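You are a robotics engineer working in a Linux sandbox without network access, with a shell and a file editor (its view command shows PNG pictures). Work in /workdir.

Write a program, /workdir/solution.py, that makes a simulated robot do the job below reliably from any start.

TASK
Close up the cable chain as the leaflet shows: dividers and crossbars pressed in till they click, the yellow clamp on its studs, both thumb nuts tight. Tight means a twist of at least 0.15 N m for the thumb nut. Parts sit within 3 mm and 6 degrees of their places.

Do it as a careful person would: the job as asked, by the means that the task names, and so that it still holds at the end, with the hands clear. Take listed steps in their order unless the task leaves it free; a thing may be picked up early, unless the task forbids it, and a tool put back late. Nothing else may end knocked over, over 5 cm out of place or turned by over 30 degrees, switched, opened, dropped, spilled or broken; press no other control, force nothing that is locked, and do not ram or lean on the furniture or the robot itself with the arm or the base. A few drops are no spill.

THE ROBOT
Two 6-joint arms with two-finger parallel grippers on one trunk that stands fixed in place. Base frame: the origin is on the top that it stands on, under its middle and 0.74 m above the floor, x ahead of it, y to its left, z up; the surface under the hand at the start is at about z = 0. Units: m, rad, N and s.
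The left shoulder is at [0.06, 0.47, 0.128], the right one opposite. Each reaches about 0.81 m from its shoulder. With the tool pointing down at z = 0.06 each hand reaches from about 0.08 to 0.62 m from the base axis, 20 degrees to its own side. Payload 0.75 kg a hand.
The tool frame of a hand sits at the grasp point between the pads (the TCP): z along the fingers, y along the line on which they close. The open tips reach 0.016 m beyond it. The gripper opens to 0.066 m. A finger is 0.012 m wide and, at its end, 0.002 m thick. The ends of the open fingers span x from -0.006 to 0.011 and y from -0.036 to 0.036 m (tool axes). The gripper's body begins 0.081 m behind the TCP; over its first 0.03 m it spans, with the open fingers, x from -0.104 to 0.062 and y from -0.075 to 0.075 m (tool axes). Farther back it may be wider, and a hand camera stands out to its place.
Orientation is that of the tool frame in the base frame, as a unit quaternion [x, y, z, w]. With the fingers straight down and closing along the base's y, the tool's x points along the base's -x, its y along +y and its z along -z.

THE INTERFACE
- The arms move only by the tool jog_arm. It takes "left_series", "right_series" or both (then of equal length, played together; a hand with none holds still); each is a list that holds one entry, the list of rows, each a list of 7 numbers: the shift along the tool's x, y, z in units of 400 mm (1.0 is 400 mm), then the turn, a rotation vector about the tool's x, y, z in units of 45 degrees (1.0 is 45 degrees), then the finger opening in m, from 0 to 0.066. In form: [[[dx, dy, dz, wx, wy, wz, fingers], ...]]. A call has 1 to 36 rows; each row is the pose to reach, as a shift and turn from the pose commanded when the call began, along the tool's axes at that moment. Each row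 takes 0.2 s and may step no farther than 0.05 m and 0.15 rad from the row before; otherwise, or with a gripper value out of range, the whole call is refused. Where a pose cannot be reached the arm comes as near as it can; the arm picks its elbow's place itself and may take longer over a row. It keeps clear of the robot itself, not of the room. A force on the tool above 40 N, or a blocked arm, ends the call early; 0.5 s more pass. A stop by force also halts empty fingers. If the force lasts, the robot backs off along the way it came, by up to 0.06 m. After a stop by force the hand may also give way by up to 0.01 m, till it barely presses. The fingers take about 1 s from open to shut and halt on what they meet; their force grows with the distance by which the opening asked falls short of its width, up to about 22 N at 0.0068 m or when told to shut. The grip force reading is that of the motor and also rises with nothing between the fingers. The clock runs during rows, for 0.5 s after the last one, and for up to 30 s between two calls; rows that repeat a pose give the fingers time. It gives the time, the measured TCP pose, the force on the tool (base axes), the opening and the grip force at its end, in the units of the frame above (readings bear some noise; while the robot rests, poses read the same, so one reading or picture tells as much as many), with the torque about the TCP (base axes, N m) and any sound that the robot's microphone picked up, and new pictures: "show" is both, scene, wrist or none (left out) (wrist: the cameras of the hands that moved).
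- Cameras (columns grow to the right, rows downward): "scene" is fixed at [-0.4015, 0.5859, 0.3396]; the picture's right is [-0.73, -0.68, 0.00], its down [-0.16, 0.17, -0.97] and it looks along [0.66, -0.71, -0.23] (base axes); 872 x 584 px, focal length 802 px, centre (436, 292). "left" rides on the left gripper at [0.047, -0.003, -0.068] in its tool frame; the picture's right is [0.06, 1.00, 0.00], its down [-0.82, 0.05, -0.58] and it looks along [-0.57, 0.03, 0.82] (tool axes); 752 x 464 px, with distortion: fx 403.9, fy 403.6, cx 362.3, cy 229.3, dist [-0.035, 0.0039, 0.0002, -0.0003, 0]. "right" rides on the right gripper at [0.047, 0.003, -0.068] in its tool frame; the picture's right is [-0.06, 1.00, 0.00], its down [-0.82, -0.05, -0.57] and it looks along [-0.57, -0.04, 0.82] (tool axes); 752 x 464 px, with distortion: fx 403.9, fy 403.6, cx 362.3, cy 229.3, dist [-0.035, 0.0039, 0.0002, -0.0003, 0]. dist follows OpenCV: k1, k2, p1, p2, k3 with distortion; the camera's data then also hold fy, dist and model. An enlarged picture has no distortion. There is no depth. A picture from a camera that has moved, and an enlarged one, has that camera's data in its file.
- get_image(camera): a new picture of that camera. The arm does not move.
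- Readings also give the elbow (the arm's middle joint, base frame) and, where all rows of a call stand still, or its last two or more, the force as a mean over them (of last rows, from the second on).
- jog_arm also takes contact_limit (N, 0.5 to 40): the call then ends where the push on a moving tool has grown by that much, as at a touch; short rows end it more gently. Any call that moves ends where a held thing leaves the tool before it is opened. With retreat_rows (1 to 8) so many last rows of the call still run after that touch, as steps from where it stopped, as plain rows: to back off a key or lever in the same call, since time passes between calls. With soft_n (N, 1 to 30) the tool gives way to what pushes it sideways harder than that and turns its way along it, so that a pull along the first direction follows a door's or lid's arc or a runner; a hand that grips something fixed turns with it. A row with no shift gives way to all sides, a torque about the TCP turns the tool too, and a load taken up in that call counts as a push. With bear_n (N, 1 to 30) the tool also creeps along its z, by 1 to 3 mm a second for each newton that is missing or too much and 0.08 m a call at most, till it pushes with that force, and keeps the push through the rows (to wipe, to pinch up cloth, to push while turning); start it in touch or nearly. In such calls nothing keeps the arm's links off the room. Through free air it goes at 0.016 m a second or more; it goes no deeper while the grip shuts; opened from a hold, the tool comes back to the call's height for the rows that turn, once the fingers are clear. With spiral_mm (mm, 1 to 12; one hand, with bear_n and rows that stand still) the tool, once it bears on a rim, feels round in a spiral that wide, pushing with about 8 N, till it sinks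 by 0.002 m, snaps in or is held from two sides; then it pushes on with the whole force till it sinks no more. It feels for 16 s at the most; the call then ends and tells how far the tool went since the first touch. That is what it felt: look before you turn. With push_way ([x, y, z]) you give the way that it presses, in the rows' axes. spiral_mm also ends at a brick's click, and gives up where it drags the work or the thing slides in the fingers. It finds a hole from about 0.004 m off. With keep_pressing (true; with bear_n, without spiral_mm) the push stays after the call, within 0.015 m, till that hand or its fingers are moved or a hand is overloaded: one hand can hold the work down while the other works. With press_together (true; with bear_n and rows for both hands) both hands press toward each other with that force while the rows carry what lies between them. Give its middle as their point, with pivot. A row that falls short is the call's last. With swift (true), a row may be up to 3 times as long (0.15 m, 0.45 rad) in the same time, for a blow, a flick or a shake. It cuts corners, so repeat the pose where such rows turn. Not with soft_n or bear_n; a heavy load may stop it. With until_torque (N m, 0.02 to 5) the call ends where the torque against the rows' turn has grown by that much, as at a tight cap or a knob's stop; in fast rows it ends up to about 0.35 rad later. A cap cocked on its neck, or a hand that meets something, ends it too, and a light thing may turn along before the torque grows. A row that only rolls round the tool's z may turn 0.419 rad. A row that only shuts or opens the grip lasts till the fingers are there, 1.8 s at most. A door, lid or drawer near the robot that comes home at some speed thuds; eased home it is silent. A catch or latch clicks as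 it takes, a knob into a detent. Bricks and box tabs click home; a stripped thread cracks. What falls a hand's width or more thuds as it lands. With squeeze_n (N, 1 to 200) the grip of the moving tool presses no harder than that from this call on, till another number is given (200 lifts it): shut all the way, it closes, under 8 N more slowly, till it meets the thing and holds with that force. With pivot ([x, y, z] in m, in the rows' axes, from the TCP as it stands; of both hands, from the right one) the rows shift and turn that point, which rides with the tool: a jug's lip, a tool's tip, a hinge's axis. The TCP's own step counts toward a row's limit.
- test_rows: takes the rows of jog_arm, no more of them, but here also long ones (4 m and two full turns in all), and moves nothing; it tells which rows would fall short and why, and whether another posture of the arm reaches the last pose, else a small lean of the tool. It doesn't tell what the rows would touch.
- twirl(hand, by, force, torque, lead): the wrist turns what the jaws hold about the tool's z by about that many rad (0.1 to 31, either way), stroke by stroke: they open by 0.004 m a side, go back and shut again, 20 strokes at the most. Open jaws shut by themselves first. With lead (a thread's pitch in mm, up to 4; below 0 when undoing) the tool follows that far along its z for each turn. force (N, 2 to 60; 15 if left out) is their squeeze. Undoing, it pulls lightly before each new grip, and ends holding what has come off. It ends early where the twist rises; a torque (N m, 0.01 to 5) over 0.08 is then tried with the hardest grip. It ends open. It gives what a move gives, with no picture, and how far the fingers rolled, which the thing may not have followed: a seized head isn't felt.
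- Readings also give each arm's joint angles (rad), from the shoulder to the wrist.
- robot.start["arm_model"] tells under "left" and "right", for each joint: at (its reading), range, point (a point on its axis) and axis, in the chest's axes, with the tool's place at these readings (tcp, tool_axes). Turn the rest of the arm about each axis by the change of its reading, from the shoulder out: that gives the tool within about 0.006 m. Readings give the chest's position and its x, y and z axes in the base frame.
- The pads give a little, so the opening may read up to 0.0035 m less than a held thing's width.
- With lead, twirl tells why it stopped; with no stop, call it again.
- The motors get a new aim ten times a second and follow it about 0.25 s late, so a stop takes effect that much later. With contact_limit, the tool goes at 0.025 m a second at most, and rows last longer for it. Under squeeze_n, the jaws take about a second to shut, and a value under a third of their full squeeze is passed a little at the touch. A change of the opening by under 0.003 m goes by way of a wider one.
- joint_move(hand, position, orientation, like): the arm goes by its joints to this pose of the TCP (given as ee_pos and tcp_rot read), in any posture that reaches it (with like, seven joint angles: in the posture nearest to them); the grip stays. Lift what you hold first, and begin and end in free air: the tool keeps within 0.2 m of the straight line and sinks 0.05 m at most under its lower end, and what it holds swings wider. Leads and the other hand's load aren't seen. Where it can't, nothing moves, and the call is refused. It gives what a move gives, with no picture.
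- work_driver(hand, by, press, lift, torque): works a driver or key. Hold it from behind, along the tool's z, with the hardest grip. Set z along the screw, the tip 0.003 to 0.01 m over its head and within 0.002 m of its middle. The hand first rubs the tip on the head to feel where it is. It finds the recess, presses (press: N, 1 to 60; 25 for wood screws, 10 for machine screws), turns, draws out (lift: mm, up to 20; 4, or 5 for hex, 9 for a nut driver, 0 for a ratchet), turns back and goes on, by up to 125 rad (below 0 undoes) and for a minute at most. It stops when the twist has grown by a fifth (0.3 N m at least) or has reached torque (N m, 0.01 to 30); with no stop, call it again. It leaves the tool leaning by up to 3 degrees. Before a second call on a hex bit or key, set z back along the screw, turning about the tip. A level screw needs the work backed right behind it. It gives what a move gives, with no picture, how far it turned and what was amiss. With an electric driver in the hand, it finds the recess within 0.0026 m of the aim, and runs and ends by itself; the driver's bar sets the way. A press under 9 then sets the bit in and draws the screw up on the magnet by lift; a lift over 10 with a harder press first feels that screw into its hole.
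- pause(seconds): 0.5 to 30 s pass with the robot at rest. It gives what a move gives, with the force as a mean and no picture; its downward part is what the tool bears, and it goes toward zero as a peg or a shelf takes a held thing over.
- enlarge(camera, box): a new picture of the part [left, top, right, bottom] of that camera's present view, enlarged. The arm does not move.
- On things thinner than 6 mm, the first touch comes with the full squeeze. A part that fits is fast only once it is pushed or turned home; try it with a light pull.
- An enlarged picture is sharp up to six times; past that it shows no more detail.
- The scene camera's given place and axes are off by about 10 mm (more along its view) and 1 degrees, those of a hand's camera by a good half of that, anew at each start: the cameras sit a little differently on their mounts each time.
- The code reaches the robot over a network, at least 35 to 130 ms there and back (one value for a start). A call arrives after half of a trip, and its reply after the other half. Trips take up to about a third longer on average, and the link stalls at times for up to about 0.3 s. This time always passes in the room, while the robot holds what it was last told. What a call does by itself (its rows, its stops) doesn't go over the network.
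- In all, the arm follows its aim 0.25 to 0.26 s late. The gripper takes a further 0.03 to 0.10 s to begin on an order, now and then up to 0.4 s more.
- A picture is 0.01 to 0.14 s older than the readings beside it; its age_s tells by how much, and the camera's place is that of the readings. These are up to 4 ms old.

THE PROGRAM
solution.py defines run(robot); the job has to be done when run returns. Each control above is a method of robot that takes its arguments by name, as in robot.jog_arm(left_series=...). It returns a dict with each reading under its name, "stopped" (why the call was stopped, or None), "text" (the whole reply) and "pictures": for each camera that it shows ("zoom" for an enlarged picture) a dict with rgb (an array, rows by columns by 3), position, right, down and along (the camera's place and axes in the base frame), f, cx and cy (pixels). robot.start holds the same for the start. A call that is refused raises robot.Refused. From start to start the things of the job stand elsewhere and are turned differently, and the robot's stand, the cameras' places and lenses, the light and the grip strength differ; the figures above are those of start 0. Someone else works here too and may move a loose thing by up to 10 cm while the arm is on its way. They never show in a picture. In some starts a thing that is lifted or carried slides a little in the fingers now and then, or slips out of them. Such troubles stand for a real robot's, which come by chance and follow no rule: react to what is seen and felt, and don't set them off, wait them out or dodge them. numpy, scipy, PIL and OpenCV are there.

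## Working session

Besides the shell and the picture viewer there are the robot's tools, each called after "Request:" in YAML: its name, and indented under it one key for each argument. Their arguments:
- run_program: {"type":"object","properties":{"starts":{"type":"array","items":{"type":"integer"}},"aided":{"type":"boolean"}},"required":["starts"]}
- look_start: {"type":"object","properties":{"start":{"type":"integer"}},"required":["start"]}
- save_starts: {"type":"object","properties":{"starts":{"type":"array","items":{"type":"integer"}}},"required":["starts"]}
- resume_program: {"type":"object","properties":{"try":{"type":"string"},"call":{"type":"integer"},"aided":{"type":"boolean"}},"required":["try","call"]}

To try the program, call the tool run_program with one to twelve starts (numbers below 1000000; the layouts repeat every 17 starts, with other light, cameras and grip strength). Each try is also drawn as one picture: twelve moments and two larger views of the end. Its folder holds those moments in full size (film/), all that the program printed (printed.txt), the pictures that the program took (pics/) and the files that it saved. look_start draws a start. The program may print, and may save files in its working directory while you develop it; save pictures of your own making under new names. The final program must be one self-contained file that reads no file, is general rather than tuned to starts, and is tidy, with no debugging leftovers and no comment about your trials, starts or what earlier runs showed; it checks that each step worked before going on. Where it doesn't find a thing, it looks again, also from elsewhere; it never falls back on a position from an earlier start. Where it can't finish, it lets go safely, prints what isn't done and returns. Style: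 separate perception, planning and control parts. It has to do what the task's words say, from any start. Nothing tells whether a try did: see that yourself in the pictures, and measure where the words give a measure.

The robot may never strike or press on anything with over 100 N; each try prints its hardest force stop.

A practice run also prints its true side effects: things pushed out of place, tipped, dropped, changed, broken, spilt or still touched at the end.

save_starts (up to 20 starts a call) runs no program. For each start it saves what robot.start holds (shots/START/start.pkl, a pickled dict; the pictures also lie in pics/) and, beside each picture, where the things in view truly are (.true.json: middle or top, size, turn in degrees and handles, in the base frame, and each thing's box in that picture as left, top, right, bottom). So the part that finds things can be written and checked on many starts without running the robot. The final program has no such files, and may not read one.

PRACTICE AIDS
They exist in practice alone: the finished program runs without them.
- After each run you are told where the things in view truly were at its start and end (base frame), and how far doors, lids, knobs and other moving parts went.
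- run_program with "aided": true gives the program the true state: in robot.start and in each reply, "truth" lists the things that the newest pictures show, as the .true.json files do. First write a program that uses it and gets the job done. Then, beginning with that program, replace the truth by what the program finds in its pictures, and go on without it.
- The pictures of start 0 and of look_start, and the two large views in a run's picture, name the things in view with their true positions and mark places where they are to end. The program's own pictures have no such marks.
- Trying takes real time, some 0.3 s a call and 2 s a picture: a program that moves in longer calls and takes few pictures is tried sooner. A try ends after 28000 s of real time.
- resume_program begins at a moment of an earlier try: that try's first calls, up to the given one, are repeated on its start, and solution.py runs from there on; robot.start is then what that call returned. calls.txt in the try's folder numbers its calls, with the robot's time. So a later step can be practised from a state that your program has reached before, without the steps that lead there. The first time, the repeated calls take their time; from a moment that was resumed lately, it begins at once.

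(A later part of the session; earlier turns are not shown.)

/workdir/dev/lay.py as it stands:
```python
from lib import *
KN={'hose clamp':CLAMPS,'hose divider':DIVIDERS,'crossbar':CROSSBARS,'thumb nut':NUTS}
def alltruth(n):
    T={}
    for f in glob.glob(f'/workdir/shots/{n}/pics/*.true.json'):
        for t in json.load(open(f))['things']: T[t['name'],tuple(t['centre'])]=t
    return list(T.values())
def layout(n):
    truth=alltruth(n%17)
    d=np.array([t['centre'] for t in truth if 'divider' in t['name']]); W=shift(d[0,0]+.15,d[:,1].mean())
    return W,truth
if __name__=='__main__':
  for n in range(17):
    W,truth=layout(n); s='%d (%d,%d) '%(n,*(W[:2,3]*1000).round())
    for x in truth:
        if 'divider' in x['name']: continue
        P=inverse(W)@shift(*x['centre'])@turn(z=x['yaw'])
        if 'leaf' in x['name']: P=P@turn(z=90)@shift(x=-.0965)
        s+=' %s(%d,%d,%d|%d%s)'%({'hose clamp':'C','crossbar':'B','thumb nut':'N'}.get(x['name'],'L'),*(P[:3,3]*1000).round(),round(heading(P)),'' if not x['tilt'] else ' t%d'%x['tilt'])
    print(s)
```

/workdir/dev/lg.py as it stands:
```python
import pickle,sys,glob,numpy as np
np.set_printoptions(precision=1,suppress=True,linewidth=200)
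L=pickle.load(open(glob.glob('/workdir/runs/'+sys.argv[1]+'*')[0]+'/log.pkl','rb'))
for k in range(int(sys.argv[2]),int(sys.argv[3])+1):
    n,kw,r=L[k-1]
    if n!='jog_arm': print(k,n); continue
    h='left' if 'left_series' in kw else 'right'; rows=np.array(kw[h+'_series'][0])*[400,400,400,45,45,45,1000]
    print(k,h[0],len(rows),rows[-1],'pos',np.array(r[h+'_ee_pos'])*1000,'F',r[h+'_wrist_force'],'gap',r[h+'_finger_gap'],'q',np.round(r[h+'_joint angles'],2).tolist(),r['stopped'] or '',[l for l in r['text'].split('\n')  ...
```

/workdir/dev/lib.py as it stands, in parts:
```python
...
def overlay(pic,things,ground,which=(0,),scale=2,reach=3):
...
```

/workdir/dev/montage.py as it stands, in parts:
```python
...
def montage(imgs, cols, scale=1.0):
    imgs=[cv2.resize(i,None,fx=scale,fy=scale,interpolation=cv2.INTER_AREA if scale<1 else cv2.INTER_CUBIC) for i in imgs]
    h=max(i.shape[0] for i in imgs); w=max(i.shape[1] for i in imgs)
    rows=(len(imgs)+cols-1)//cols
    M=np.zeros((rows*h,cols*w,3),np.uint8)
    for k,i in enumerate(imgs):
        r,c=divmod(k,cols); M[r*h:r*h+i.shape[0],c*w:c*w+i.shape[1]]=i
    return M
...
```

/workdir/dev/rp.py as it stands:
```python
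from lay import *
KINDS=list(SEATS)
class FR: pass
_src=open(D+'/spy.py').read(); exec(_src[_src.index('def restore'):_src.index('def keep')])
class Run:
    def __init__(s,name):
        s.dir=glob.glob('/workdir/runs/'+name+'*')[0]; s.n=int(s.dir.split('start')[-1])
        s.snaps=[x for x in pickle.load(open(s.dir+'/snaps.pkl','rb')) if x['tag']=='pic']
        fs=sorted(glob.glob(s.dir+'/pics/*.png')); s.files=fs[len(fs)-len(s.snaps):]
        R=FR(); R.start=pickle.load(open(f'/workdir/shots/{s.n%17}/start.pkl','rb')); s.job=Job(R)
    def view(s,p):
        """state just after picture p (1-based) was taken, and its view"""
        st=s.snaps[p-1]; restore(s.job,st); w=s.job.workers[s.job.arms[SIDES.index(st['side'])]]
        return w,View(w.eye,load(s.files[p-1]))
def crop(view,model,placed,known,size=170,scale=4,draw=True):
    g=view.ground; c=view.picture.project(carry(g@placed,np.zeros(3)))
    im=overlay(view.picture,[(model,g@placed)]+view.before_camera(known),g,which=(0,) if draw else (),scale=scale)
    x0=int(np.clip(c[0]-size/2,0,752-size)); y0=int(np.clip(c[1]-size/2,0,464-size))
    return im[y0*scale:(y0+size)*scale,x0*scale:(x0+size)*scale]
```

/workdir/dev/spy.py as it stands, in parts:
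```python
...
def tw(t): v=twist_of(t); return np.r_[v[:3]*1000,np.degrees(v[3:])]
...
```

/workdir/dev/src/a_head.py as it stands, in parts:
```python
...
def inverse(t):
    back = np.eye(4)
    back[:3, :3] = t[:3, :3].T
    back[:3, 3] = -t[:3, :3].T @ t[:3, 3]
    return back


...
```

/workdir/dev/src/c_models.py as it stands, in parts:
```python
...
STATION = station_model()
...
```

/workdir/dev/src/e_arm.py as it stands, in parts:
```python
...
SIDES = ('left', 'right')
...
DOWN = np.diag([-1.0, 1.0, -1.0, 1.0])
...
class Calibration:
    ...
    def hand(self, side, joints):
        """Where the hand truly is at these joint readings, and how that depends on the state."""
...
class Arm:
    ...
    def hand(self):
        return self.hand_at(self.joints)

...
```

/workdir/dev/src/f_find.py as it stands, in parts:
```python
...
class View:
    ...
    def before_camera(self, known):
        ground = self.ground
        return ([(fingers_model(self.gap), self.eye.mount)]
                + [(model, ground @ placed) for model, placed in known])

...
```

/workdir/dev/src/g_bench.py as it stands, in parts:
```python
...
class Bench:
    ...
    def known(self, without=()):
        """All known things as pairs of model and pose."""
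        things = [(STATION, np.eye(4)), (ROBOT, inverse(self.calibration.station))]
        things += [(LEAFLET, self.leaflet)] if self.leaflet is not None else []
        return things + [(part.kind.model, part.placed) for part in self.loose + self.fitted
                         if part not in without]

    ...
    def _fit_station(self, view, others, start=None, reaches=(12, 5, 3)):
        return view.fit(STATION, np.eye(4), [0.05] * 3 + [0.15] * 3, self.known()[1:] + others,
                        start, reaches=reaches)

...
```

```bash
cd /workdir/dev; cat > t22.py <<'EOF'
from rp import *
ims=[]
for name,p in (('032_start121',34),('032_start125',29),('032_start125',209)):
    R=Run(name); w,v=R.view(p); B=R.job.bench
    print(name,p,'hand',tw(v.hand@DOWN),v.joints)
    for reaches in ((12,5,3),(30,16,8,4,3)):
        f=B._fit_station(v,[],reaches=reaches); print(round(f.support,2),f.count,tw(inverse(f.placed)@v.hand@DOWN),np.sqrt(np.diag(f.doubt))*([1000]*3+[57]*3))
    g=v.ground
    ims.append(overlay(v.picture,[(STATION,g)]+v.before_camera(B.known()[1:]),g,scale=1))
    ims.append(overlay(v.picture,[(STATION,g@f.placed)]+v.before_camera(B.known()[1:]),g@f.placed,scale=1))
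print(tw(B.leaflet))
cv2.imwrite('/tmp/m.png',montage(ims,2))
EOF
python3 t22.py; python3 lg.py 032_start125 608 618
```

```text
032_start121 34 hand [-126.96   22.94  111.94    0.19   -1.58  179.23] [ 1.33  0.44  1.33  0.04  1.32 -1.77]
0.59 270 [-119.77   30.59   96.68   12.85   -1.31  178.72] [0.33 0.84 1.38 0.23 0.35 0.13]
0.58 266 [-119.92   31.17   97.08   12.53   -1.22  178.77] [0.33 0.86 1.38 0.23 0.36 0.13]
032_start125 29 hand [-149.33  -66.62   69.16    0.68   -0.22    0.25] [ 1.21  0.79  0.88 -0.04  1.5   1.22]
0.74 415 [-149.26  -66.63   68.81    0.74   -0.17    0.3 ] [0.06 0.07 0.1  0.04 0.06 0.03]
0.74 417 [-149.26  -66.63   68.81    0.74   -0.17    0.3 ] [0.06 0.07 0.1  0.04 0.06 0.03]
032_start125 209 hand [-197.74  237.34  159.52   32.01   -2.33 -176.89] [ 1.21 -0.43  2.27 -0.39  1.18 -1.8 ]
0.86 91 [-199.84  236.01  160.21   33.01   -1.15 -176.74] [0.88 1.21 3.29 1.38 1.1  0.36]
0.86 91 [-199.52  235.9   160.26   32.82   -1.11 -176.77] [0.87 1.2  3.3  1.37 1.1  0.36]
[100.  -12.5   0.    0.    0.    6. ]
608 get_image
609 r 14 [-393.   119.8 -146.5    0.6   -1.2    0.6   66. ] pos [  71.2 -261.5  154.1] F [-0.4, 5.1, -0.7] gap 0.0659 q [1.87, -0.44, 0.0, 2.3, -0.37, 1.39, -1.21]  []
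610 get_image
611 r 24 [244.7 158.4   7.  -25.7  -9.2 133.   66. ] pos [ 303.8 -416.   233. ] F [-5.5, 0.1, -4.0] gap 0.0659 q [0.21, -0.36, 0.0, 1.92, 0.01, 1.58, -0.61]  []
612 l 24 [ -50.6 -178.2   79.8  -25.7    8.2  134.    66. ] pos [211.  263.4 160.4] F [0.8, 0.1, 3.6] gap 0.0658 q [1.22, -0.43, 0.0, 2.27, -0.39, 1.18, -1.8]  []
613 get_image
614 l 10 [252.  129.9 128.7   2.4  -2.5   0.2  66. ] pos [493.5 132.  128.5] F [-8.4, 8.6, -2.6] gap 0.0658 q [0.76, 0.55, 0.0, 1.14, -0.27, 1.25, -2.33]  []
615 l 1 [-2.3  0.9 12.4  0.5 -0.8  0.4 66. ] pos [495.5 131.5 117.7] F [-8.4, 6.5, -0.8] gap 0.0658 q [0.75, 0.58, 0.0, 1.13, -0.27, 1.25, -2.33]  []
616 l 1 [ 0.  0.  0.  0.  0.  0. 66.] pos [495.6 131.5 117.5] F [-7.1, 6.0, -1.6] gap 0.0658 q [0.75, 0.58, 0.0, 1.13, -0.27, 1.25, -2.33]  []
617 l 2 [-1.7  0.9 11.1  0.6 -0.7  0.3 66. ] pos [496.3 131.4 106.4] F [-8.1, 6.8, -0.1] gap 0.0658 q [0.75, 0.6, 0.0, 1.12, -0.27, 1.25, -2.33]  []
618 l 25 [-151.1 -299.9 -163.    21.3  -11.  -134.7   66. ] pos [306.8 420.6 234.2] F [5.8, -1.7, 1.4] gap 0.0658 q [0.22, -0.33, 0.0, 1.9, -0.03, 1.61, -0.56]  []
```

View /tmp/m.png

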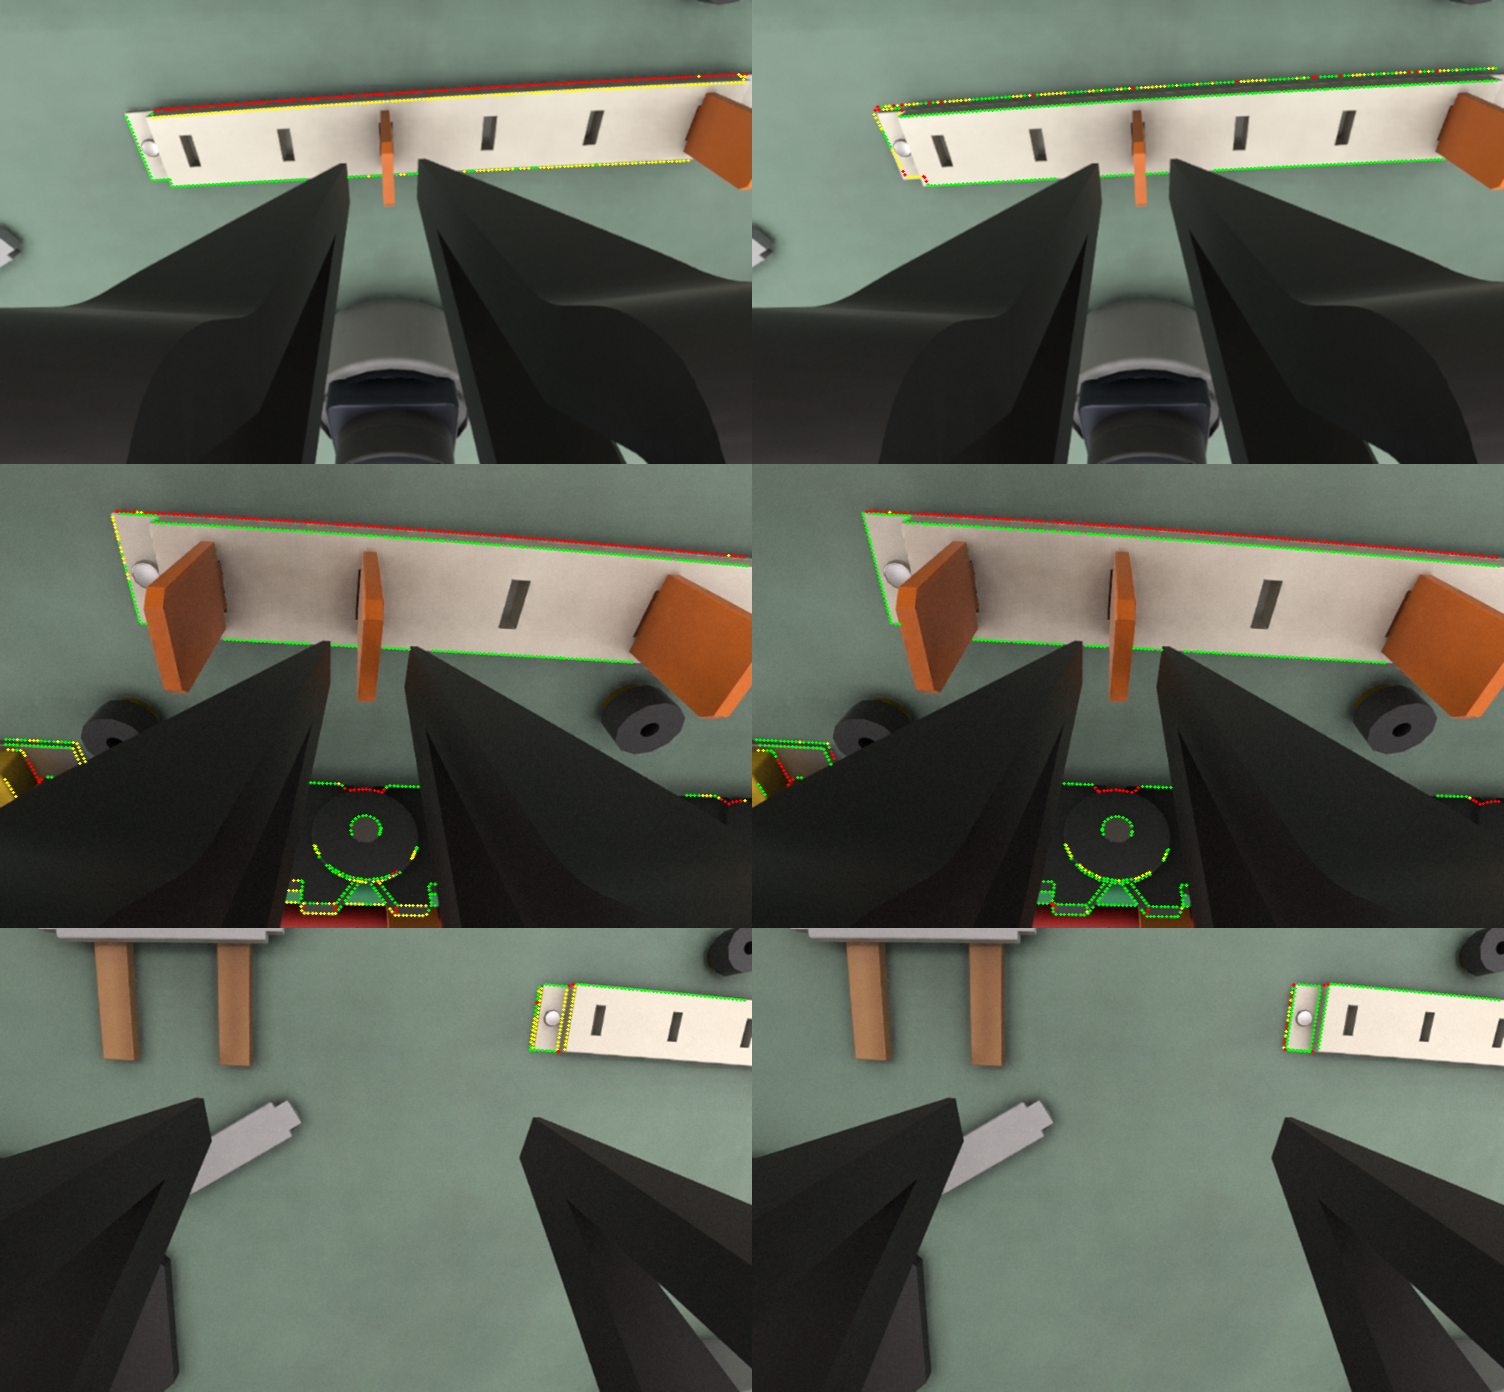

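```bash
cd /workdir/dev; cat > t23.py <<'EOF'
from rp import *
np.set_printoptions(precision=0,suppress=True,linewidth=220)
R=Run('032_start125')
for p in list(range(13,45,3))+list(range(180,210)):
    st=R.snaps[p-1]; a=st['arms'][SIDES.index(st['side'])]
    print(p,st['call'],st['side'][0],'q',np.round(a['joints'],2).tolist(),'lag',(a['command']-a['joints'])*1000,'neutral',a['neutral']*1000)
EOF
python3 t23.py
```

```text
13 29 l q [1.11, 0.15, 1.79, -0.03, 1.23, 1.11] lag [ -3.  18. -22.   2.   8.  -4.] neutral [ 0.  0. -9. -0.  6. -1.]
16 38 l q [0.79, 0.65, 1.2, -0.04, 1.32, -0.78] lag [  3.   1.  21.  -0. -14.   2.] neutral [ -0. -16.   8.   2.  -7.   0.]
19 52 l q [1.11, 0.33, 1.66, -0.03, 1.17, -2.01] lag [-2. 11.  4.  7. -1. -6.] neutral [ -2. -11.  -0.   4.  -1.  -6.]
22 69 l q [0.83, 0.52, 1.29, -0.0, 1.37, -0.76] lag [ -0. -32.  -6.  -0.   3.  -1.] neutral [  1. -12.   3.   2.  -3.  -2.]
25 79 r q [0.88, 0.84, 0.77, 0.11, 1.38, -0.74] lag [ -5. -20.  21.   3. -11.  -1.] neutral [-1. -7.  5.  3. -5. -0.]
28 93 l q [1.26, 0.72, 0.88, -0.04, 1.55, 1.24] lag [  1.  -5.  13.   3. -10.   6.] neutral [  3. -13.  10.   0.  -4.   4.]
31 102 l q [1.14, 0.46, 1.44, -0.03, 1.26, 1.17] lag [-7.  9.  5.  4. -1. -9.] neutral [ -3. -13.   0.   3.   0.  -3.]
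34 123 l q [0.99, 1.11, 0.3, -0.07, 1.81, 2.53] lag [ 2. 15.  2. -1. -3.  4.] neutral [ -1. -12.  11.   1.  -5.  -1.]
37 143 r q [0.94, 0.76, 0.91, 0.07, 1.36, -0.67] lag [ -1.  16. -14.   3.   9.  -2.] neutral [-1. -5. -7.  0.  8. -1.]
40 159 r q [0.95, 0.83, 0.75, 0.04, 1.5, -0.63] lag [ -3. -24.   2.   3.   0.  -2.] neutral [ -2. -13.   7.   2.  -3.   0.]
43 168 r q [0.77, 0.57, 1.26, -0.0, 1.31, -0.83] lag [-3. 17.  2. -1. -4.  2.] neutral [-4. -6. -2.  5. -1. -2.]
180 535 l q [0.28, 0.42, 1.31, 0.32, 1.36, 1.79] lag [ -5.   2.   1.  -0. -12.  -1.] neutral [ -3. -10.   6.  -2.  -9.   2.]
181 538 r q [0.28, 0.67, 0.87, -0.18, 1.91, -0.56] lag [  2.   8.  -5. -17.   5.  -0.] neutral [  2.  -7.  -2. -13.   5.   2.]
182 541 l q [0.09, -0.35, 2.24, 0.23, 1.52, 0.83] lag [ -7.   6.  13.   2. -10.   8.] neutral [-2. -9.  5. -2. -8.  5.]
183 543 l q [0.06, 0.1, 1.76, 0.23, 1.56, 0.81] lag [-11.  -0.  -0.  -3.  -5.  -6.] neutral [ -6. -15.   6.  -1.  -8.   1.]
184 545 l q [1.01, -0.64, 2.41, 0.03, 1.71, 0.23] lag [-2.  3.  8.  7. -5.  4.] neutral [-5.  5.  3.  4. -8.  4.]
185 548 r q [0.07, -0.37, 2.26, -0.23, 1.53, -0.71] lag [ -6.  17.  -6. -22.  10.   2.] neutral [  1.  -1. -12. -16.  12.   6.]
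186 550 r q [0.05, 0.09, 1.77, -0.23, 1.56, -0.73] lag [ -8.  10. -10. -24.   6.  -0.] neutral [ -2.  -7.  -7. -19.   7.   4.]
187 553 l q [0.05, 0.6, 1.02, 0.23, 1.8, 0.86] lag [-9.  1. -4.  1. -8.  6.] neutral [ -5. -13.   4.   0. -10.   4.]
188 556 r q [-2.04, -0.57, 2.48, 0.09, 1.58, -2.87] lag [  2.  -7. -16.   2.  -9.   5.] neutral [  3.   8. -15.  -8.  -0.   7.]
189 558 r q [0.03, 0.6, 1.03, -0.24, 1.78, -0.8] lag [  1.   3.  -9. -22.   6.   3.] neutral [  1.  -5.  -8. -14.   1.   3.]
190 561 l q [-0.45, -0.27, 2.17, 0.09, 1.62, 0.32] lag [  3.   7.   7.  -5. -11.  17.] neutral [  2. -10.   2.  -4. -10.  10.]
191 563 l q [-0.28, 0.15, 1.69, 0.14, 1.64, 0.5] lag [-3.  2. -2. -5. -7.  4.] neutral [ -2. -15.   4.  -6. -11.   6.]
192 565 l q [-2.03, -0.59, 2.47, 0.08, 1.59, -2.82] lag [ -8.  -0.  -5.  -4. -13.  -4.] neutral [ -4.   3.  -4.  -4. -10.   2.]
193 567 l q [-0.21, 0.68, 0.89, 0.18, 1.9, 0.61] lag [ -1. -17.  21. -11. -10.   4.] neutral [ -3. -18.  12.  -8. -12.   2.]
194 573 l q [1.37, 0.59, 0.96, -0.38, 1.52, -1.75] lag [ -7.  -3.   3.  -1. -12.  -3.] neutral [ -6.   1.   4.  -4. -10.   1.]
195 575 l q [1.41, 0.44, 1.28, -0.39, 1.4, -1.67] lag [ -6. -27.  -2.   6.  -5.   2.] neutral [-7. -2. -3. -4. -6. -0.]
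196 578 r q [1.35, 0.03, 1.84, -0.39, 1.22, -1.7] lag [ -4.   6.   2.   2.  -8. -12.] neutral [-3. -6. -2. -4.  2. -5.]
197 581 l q [1.13, 0.64, 0.95, -0.35, 1.43, -1.97] lag [ -2.  -8.  12.  -3. -10.   0.] neutral [ -6. -14.   7.  -1.  -6.   1.]
198 584 r q [1.01, 0.21, 1.61, -0.34, 1.15, -2.06] lag [-3.  9.  2. -3. -6. -6.] neutral [-3. -4.  1. -5. -0. -1.]
199 587 l q [1.45, 0.44, 1.24, -0.04, 1.49, -1.68] lag [ -7.  -4.   5.   4. -11.  -8.] neutral [ -6. -15.   9.   0.  -7.   0.]
200 589 l q [1.35, 0.0, 1.86, -0.39, 1.23, -1.66] lag [-12. -22.   7.  -5. -14.  -1.] neutral [-8. -8.  4. -1. -8. -2.]
201 592 r q [1.76, 0.02, 1.87, -0.39, 1.35, -1.31] lag [ -7.   7.  -6.  15.  -6. -16.] neutral [-3. -6. -2.  4. -0. -4.]
202 595 l q [1.0, 0.21, 1.62, -0.35, 1.16, -2.03] lag [ -2.   8.  -4.  -1. -14.  -1.] neutral [-5. -7.  2. -1. -9.  2.]
203 598 r q [1.22, -0.37, 2.26, -0.37, 1.17, -1.82] lag [ -6.   8.   8.   2.  -2. -15.] neutral [-4.  1. -7. -1.  3. -5.]
204 601 l q [1.76, 0.02, 1.87, -0.39, 1.36, -1.28] lag [ -4.   5.  -9.   1. -11.  -1.] neutral [-4. -9. -0. -1. -9.  4.]
205 604 r q [0.77, -0.13, 2.03, -0.3, 1.0, -2.27] lag [ 1. 18.  1. -5. -0. -5.] neutral [ 1. -4. -5. -5.  3.  1.]
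206 606 r q [0.63, 0.79, 0.74, 0.27, 1.42, -0.99] lag [-5. -2. 12. -0. -6.  1.] neutral [ -1. -14.   7.  -3.  -3.  -0.]
207 608 r q [0.76, 0.5, 1.15, -0.25, 1.24, -2.36] lag [  1. -37.  15. -10.  -9.  -0.] neutral [ -1. -14.   7.  -6.  -4.   1.]
208 610 r q [1.87, -0.45, 2.3, -0.37, 1.39, -1.21] lag [-12. -11.   2.  15.   1. -16.] neutral [-8. -2.  0.  5. -3. -9.]
209 613 l q [1.21, -0.43, 2.27, -0.39, 1.18, -1.8] lag [ -6.  18.   3.  -2. -15.  -1.] neutral [-5. 24. -4. -0. -9.  4.]
```

```bash
cd /workdir/dev && ls -la . src && wc -l src/*.py && cat src/a_head.py src/b_solid.py src/c_models.py
```

```text
.:
total 272
drwxr-xr-x 4 agent agent  4096 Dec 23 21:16 .
drwxr-xr-x 7 agent agent  4096 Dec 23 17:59 ..
-rw-r--r-- 1 agent agent  2881 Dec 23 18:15 ba.py
-rw-r--r-- 1 agent agent  9187 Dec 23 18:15 ba0.pkl
-rw-r--r-- 1 agent agent 24182 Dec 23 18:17 ba1.pkl
-rw-r--r-- 1 agent agent  1551 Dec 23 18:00 base.py
-rw-r--r-- 1 agent agent  2639 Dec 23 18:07 bp.py
-rw-r--r-- 1 agent agent   322 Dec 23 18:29 build.py
-rw-r--r-- 1 agent agent  1997 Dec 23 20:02 cov.py
-rw-r--r-- 1 agent agent  1988 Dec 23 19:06 e1.py
-rw-r--r-- 1 agent agent   821 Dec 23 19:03 e2.py
-rw-r--r-- 1 agent agent  3060 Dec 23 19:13 e3.py
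-rw-r--r-- 1 agent agent  3893 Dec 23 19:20 e4.py
-rw-r--r-- 1 agent agent  1628 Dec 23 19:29 e5.py
-rw-r--r-- 1 agent agent  1552 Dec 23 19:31 e6.py
-rw-r--r-- 1 agent agent  4160 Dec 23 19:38 e7.py
-rw-r--r-- 1 agent agent  1593 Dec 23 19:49 e8.py
-rw-r--r-- 1 agent agent  1466 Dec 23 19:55 e9.py
-rw-r--r-- 1 agent agent  2418 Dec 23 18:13 fing.py
-rw-r--r-- 1 agent agent  4281 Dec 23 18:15 geo.py
-rw-r--r-- 1 agent agent  1183 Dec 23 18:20 kin0.py
-rw-r--r-- 1 agent agent   968 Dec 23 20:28 lay.py
-rw-r--r-- 1 agent agent   680 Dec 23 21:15 lg.py
-rw-r--r-- 1 agent agent  1423 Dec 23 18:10 lib.py
-rw-r--r-- 1 agent agent     8 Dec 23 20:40 m1.py
-rw-r--r-- 1 agent agent   763 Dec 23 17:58 montage.py
-rw-r--r-- 1 agent agent  1020 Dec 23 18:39 plot.py
-rw-r--r-- 1 agent agent  1181 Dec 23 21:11 rp.py
-rw-r--r-- 1 agent agent   776 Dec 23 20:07 s1.py
-rw-r--r-- 1 agent agent  5826 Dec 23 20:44 spy.py
drwxr-xr-x 2 agent agent  4096 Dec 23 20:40 src
drwxr-xr-x 2 agent agent  4096 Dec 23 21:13 src_old
-rw-r--r-- 1 agent agent   902 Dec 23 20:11 sv.py
-rw-r--r-- 1 agent agent   533 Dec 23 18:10 t1.py
-rw-r--r-- 1 agent agent   786 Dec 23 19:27 t10.py
-rw-r--r-- 1 agent agent  1166 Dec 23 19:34 t11.py
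-rw-r--r-- 1 agent agent   459 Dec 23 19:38 t12.py
-rw-r--r-- 1 agent agent   324 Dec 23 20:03 t13.py
-rw-r--r-- 1 agent agent   576 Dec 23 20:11 t14.py
-rw-r--r-- 1 agent agent  2127 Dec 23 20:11 t15.py
-rw-r--r-- 1 agent agent   467 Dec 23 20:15 t16.py
-rw-r--r-- 1 agent agent  1684 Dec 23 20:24 t17.py
-rw-r--r-- 1 agent agent  1573 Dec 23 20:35 t18.py
-rw-r--r-- 1 agent agent   496 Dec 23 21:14 t19.py
-rw-r--r-- 1 agent agent   974 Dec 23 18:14 t2.py
-rw-r--r-- 1 agent agent   272 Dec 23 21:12 t20.py
-rw-r--r-- 1 agent agent  1711 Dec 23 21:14 t21.py
-rw-r--r-- 1 agent agent   678 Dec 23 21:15 t22.py
-rw-r--r-- 1 agent agent   352 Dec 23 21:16 t23.py
-rw-r--r-- 1 agent agent  1007 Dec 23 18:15 t3.py
-rw-r--r-- 1 agent agent  1009 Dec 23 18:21 t4.py
-rw-r--r-- 1 agent agent  1764 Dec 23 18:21 t5.py
-rw-r--r-- 1 agent agent  1085 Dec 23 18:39 t6.py
-rw-r--r-- 1 agent agent  1015 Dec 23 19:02 t7.py
-rw-r--r-- 1 agent agent  1250 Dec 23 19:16 t8.py
-rw-r--r-- 1 agent agent  2843 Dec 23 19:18 t9.py
-rw-r--r-- 1 agent agent  4165 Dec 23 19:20 x1.py

src:
total 120
drwxr-xr-x 2 agent agent  4096 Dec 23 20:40 .
drwxr-xr-x 4 agent agent  4096 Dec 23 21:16 ..
-rw-r--r-- 1 agent agent  1954 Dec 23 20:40 a_head.py
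-rw-r--r-- 1 agent agent  4687 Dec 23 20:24 b_solid.py
-rw-r--r-- 1 agent agent  4536 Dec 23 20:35 c_models.py
-rw-r--r-- 1 agent agent 12859 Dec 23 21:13 d_vision.py
-rw-r--r-- 1 agent agent 15377 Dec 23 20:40 e_arm.py
-rw-r--r-- 1 agent agent  9468 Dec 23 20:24 f_find.py
-rw-r--r-- 1 agent agent  9596 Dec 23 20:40 g_bench.py
-rw-r--r-- 1 agent agent 12174 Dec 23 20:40 h_plan.py
-rw-r--r-- 1 agent agent  9321 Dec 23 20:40 i_skill.py
-rw-r--r-- 1 agent agent  8495 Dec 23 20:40 j_job.py
   78 src/a_head.py
   98 src/b_solid.py
   88 src/c_models.py
  246 src/d_vision.py
  308 src/e_arm.py
  190 src/f_find.py
  188 src/g_bench.py
  251 src/h_plan.py
  209 src/i_skill.py
  202 src/j_job.py
 1858 total
"""Close up a cable chain: dividers, crossbars, hose clamp and thumb nuts.

The arms are soft and read their own pose only roughly, so every precise move is steered by the
hand cameras: solid models of the parts are fitted to the edges in a picture, and the hand is
moved by the difference between where a part is and where it belongs.
"""
import functools
import itertools

import cv2
import numpy as np
from scipy.spatial.transform import Rotation

MM = 0.001


class Mishap(Exception):
    """A step did not go as planned."""


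# ======================================================================================
# Geometry: poses are 4 x 4 matrices
# ======================================================================================

def pose(position=(0, 0, 0), rotvec=(0, 0, 0)):
    t = np.eye(4)
    t[:3, :3] = Rotation.from_rotvec(rotvec).as_matrix()
    t[:3, 3] = position
    return t


def shift(x=0.0, y=0.0, z=0.0):
    return pose((x, y, z))


def turn(x=0.0, y=0.0, z=0.0):
    """A turn by a rotation vector in degrees."""
    return pose(rotvec=np.radians([x, y, z]))


def inverse(t):
    back = np.eye(4)
    back[:3, :3] = t[:3, :3].T
    back[:3, 3] = -t[:3, :3].T @ t[:3, 3]
    return back


def carry(t, points):
    return np.asarray(points) @ t[:3, :3].T + t[:3, 3]


def rotvec_of(t):
    return Rotation.from_matrix(t[:3, :3]).as_rotvec()


def twist_of(t):
    return np.r_[t[:3, 3], rotvec_of(t)]


def apart(a, b):
    """Distance and angle in degrees between two poses."""
    between = inverse(a) @ b
    return np.linalg.norm(between[:3, 3]), np.degrees(np.linalg.norm(rotvec_of(between)))


def heading(t):
    """Direction in degrees of a pose's x axis, seen from above."""
    return np.degrees(np.arctan2(t[1, 0], t[0, 0]))


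def wrap(angle, period=360.0):
    return (angle + period / 2) % period - period / 2


def unit(v):
    return v / np.maximum(np.linalg.norm(v, axis=-1, keepdims=True), 1e-12)


# ======================================================================================
# Solid models
# ======================================================================================

# Typical colours of the materials; every picture gets its own gain and colour cast on top.
COLOURS = {
    'table': (115, 135, 115), 'shade': (52, 60, 52), 'plate': (58, 56, 58), 'grey': (160, 154, 158),
    'floor': (115, 110, 114), 'hole': (28, 28, 28), 'red': (150, 28, 28),
    'green': (48, 130, 80), 'blue': (45, 78, 140), 'brass': (160, 115, 25),
    'yellow': (195, 155, 38), 'steel': (155, 148, 146), 'stud': (120, 110, 100),
    'pin': (95, 88, 84), 'rack': (175, 165, 150), 'orange': (180, 92, 35),
    'finger': (26, 25, 22), 'nut': (58, 55, 55), 'bore': (70, 50, 6),
    'unknown': (100, 100, 100),
}
MATERIAL = {name: index for index, name in enumerate(COLOURS)}


class Solid:
    """A convex body between two matching rings of corners, given in mm."""

    def __init__(self, material, ring_a, ring_b, smooth=False):
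        self.material = MATERIAL[material]
        self.corners = np.vstack([ring_a, ring_b]) * MM
        count = len(ring_a)
        ring = np.arange(count)
        after = (ring + 1) % count
        faces = [[i, j, j + count, i + count] for i, j in zip(ring, after)] + [ring, ring + count]
        middle = self.corners.mean(0)
        self.normals, self.offsets = np.zeros((count + 2, 3)), np.zeros(count + 2)
        for k, face in enumerate(faces):
            points = self.corners[face]
            centre = points.mean(0)
            normal = unit(np.cross(points - centre, np.roll(points, -1, 0) - centre).sum(0))
            self.normals[k] = normal * np.sign(normal @ (centre - middle))
            self.offsets[k] = self.normals[k] @ centre
        self.ends = self.corners[np.vstack([np.c_[ring, after], np.c_[ring, after] + count,
                                            np.c_[after, after + count]])]
        self.sides = np.vstack([np.c_[ring, np.full(count, count)],
                                np.c_[ring, np.full(count, count + 1)], np.c_[ring, after]])
        self.sharp = np.r_[np.ones(2 * count, bool), np.full(count, not smooth)]

    def surface(self, spacing):
        """Points spread over the sides and the two ends."""
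        def between(a, b):
            return np.linspace(a, b, 2 + int(np.linalg.norm(a - b, axis=-1).max() / spacing))

        first, last = np.split(self.corners, 2)
        rings = [*between(first, last), *(ring for end in (first, last)
                                          for ring in between(end, end.mean(0))[1:-1])]
        return np.vstack([between(a, b)[:-1] for ring in rings
                          for a, b in zip(ring, np.roll(ring, 1, 0))])


def prism(material, outline, axis, low, high, smooth=False):
    outline = np.asarray(outline, float)
    return Solid(material, np.insert(outline, axis, low, 1), np.insert(outline, axis, high, 1),
                 smooth)


def box(material, x, y, z):
    return prism(material, [(x[0], y[0]), (x[1], y[0]), (x[1], y[1]), (x[0], y[1])], 2, *z)


def rod(material, centre, radius, axis, low, high, corners=20):
    angles = np.arange(corners) * 2 * np.pi / corners
    outline = centre + radius * np.c_[np.cos(angles), np.sin(angles)]
    return prism(material, outline, axis, low, high, smooth=True)


def around(centre, size):
    return centre - size / 2, centre + size / 2


class Model:
    """A rigid thing made of solids."""

    def __init__(self, solids):
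        self.solids = solids
        self.ends = np.vstack([s.ends for s in solids])
        self.sharp = np.concatenate([s.sharp for s in solids])
        self.owner = np.concatenate([np.full(len(s.ends), k) for k, s in enumerate(solids)])
        self.side_normals = np.vstack([s.normals[s.sides] for s in solids])
        self.corners = np.vstack([s.corners for s in solids])
        self.first_corner = np.cumsum([0] + [len(s.corners) for s in solids[:-1]])
        self.normals = np.vstack([s.normals for s in solids])
        self.offsets = np.concatenate([s.offsets for s in solids])
        self.first_face = np.cumsum([0] + [len(s.offsets) for s in solids[:-1]])
        self.low, self.high = self.corners.min(0), self.corners.max(0)

    def distance(self, points, enough):
        """How near the points come to the model, up to `enough`; negative if one is inside."""
        near = points[np.all((points > self.low - enough) & (points < self.high + enough), 1)]
        if not len(near):
            return enough
        beyond = self.normals @ near.T - self.offsets[:, None]
        return min(enough, np.maximum.reduceat(beyond, self.first_face).min())


# The station is the chain with its hoses and end plate, and the rack in front of it. Its frame
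# lies on the table under the middle of the chain, x across the chain and y along it. Sizes: mm.
PITCH = 60
OPEN_LINKS = (90, 30, -30, -90, -150)
CLOSED_LINK = 150
SLOTS = [(x, y) for y in (90, -30, -150) for x in (17, -17)]
RACK_X = -150
RACK_TOP = 11
RACK_PLACES = (110, 66, 22, -22, -66, -110)
STUDS = [(-58, -215), (58, -215)]
STUD_TOP = 48
WALL_TOP = 54


def link_solids(y):
    solids = [box('floor', (-50, 50), around(y, 30), (2, 8))]
    for s in (-1, 1):
        side = [(-19.5, 0), (19.5, 0), (29.8, 14.4), (29.8, 39.6), (25.2, 46), (-25.2, 46),
                (-29.8, 39.6), (-29.8, 14.4)]
        solids.append(prism('plate', np.add(side, (y, 0)), 0, s * 50, s * 57))
        for t in (-1, 1):
            tooth = np.array([(7.5, 46), (25.2, 46), (19.5, 54), (8.5, 54), (7.5, 53)]) * (t, 1)
            solids.append(prism('plate', tooth + (y, 0), 0, s * 50, s * 57))
        solids.append(rod('plate', (y - PITCH / 2, 25), 21, 0, s * 57, s * 58.8))
        solids.append(rod('pin', (y - PITCH / 2, 25), 6, 0, s * 58.8, s * 60, 12))
    return solids


def station_model():
    solids = [solid for y in (CLOSED_LINK, *OPEN_LINKS) for solid in link_solids(y)]
    solids += [box('hole', around(x, 5.1), around(y, 15), (7, 8.01)) for x, y in SLOTS]
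    for colour, x in (('blue', -34), ('green', 0), ('red', 34)):
        solids.append(rod(colour, (x, 16), 8, 1, -250, 200))
        for y, s in ((200, 1), (-250, -1)):
            solids.append(rod('brass', (x, 16), 8.8, 1, y, y + s * 12))
            solids.append(rod('brass', (x, 16), 6.3, 1, y + s * 12, y + s * 24))
    for s, stud in zip((-1, 1), STUDS):
        solids += [rod('stud', stud, 3, 2, 15.6, 47.6, 12),
                   box('steel', (s * 57, s * 74.5), around(CLOSED_LINK, 29), (0, 4.4)),
                   box('steel', (s * 50.3, s * 56.5), (-200, -181), (3, 39.7)),
                   box('grey', (s * 49, s * 57), around(CLOSED_LINK, 14.2), (46, 53.6))]
    return Model(solids + [
        box('grey', (-49, 49), around(CLOSED_LINK, 21.8), (46.4, 53.6)),
        box('yellow', (-72, 72), around(-215, 24), (3, 15.6)),
        box('steel', (-75, 75), (-262, -181), (0, 3)),
        box('rack', around(RACK_X, 34), (-125, 125), (3, RACK_TOP)),
        box('rack', around(RACK_X, 34), (-139, 139), (0, 3)),
        box('shade', (-50, 50), (-181, 165), (-1, 0.05))])


def fingers_model(gap):
    """Both fingers in the hand's frame at an opening in m."""
    half, solids = gap / 2 / MM, []
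    for s in (-1, 1):
        tip = [(-2.55, 0, 16), (7.55, 0, 16), (7.55, 1.5, 16), (-2.55, 1.5, 16)]
        root = [(-22.9, 5.66, -40), (18.3, 5.66, -40), (18.3, 27.1, -40), (-22.9, 27.1, -40)]
        solids.append(Solid('finger', *(np.add(ring, (0, half, 0)) * (1, s, 1)
                                        for ring in (tip, root))))
        solids.append(box('unknown', (-30, 22), (s * (half + 5), s * (half + 60)), (-47, -37)))
    return Model(solids)


STATION = station_model()
FINGERTIP = np.array([2.5, 0, 16]) * MM

# Each loose part has its frame in its middle, with z up when it is fitted.
DIVIDER = Model([
    prism('orange', [(-13, -15), (13, -15), (13, 19), (10, 22), (-10, 22), (-13, 19)], 1, -2, 2),
    box('orange', (-7, 7), (-2, 2), (-22, -15))])
CROSSBAR = Model([box('grey', (-10.9, 10.9), (-49, 49), (-3.7, 3.7)),
                  box('grey', (-7.1, 7.1), (49, 57), (-3.8, 3.8)),
                  box('grey', (-7.1, 7.1), (-57, -49), (-3.8, 3.8))])
CLAMP = Model([box('yellow', (-12, 12), (-72, 72), (0, 9))]
              + [box('yellow', (-12, 12), y, (-9, 0))
                 for y in ((-72, -42.4), (-25.6, -8.4), (8.4, 25.6), (42.4, 72))]
              + [rod('bore', (0, y), 3.55, 2, 8, 9.01, 16) for y in (-58, 58)])
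NUT = Model([rod('nut', (0, 0), 12.05, 2, -3, 8, 12), rod('brass', (0, 0), 9.1, 2, -8, -3, 12),
             rod('hole', (0, 0), 3.3, 2, 7, 8.01, 12)])


# The leaflet is a folded card with its frame in the middle of its front foot.
LEAFLET = Model([prism('unknown', [(0, 0), (193, 0), (128, 265)], 1, -210, 210)])

# The fixed parts of the robot, in the base frame.
ROBOT = Model([rod('unknown', (0, 0), 47, 2, 0, 45, 12), rod('unknown', (0, 0), 36, 2, 0, 100, 12),
               prism('unknown', [(-20, 90), (20, 90), (-130, 500), (-170, 500)], 1, -20, 20)]
              + [rod('unknown', (60, y), radius, 2, 0, top, 12) for y in (-470, 470)
                 for radius, top in ((108, 15), (68, 190))])
```

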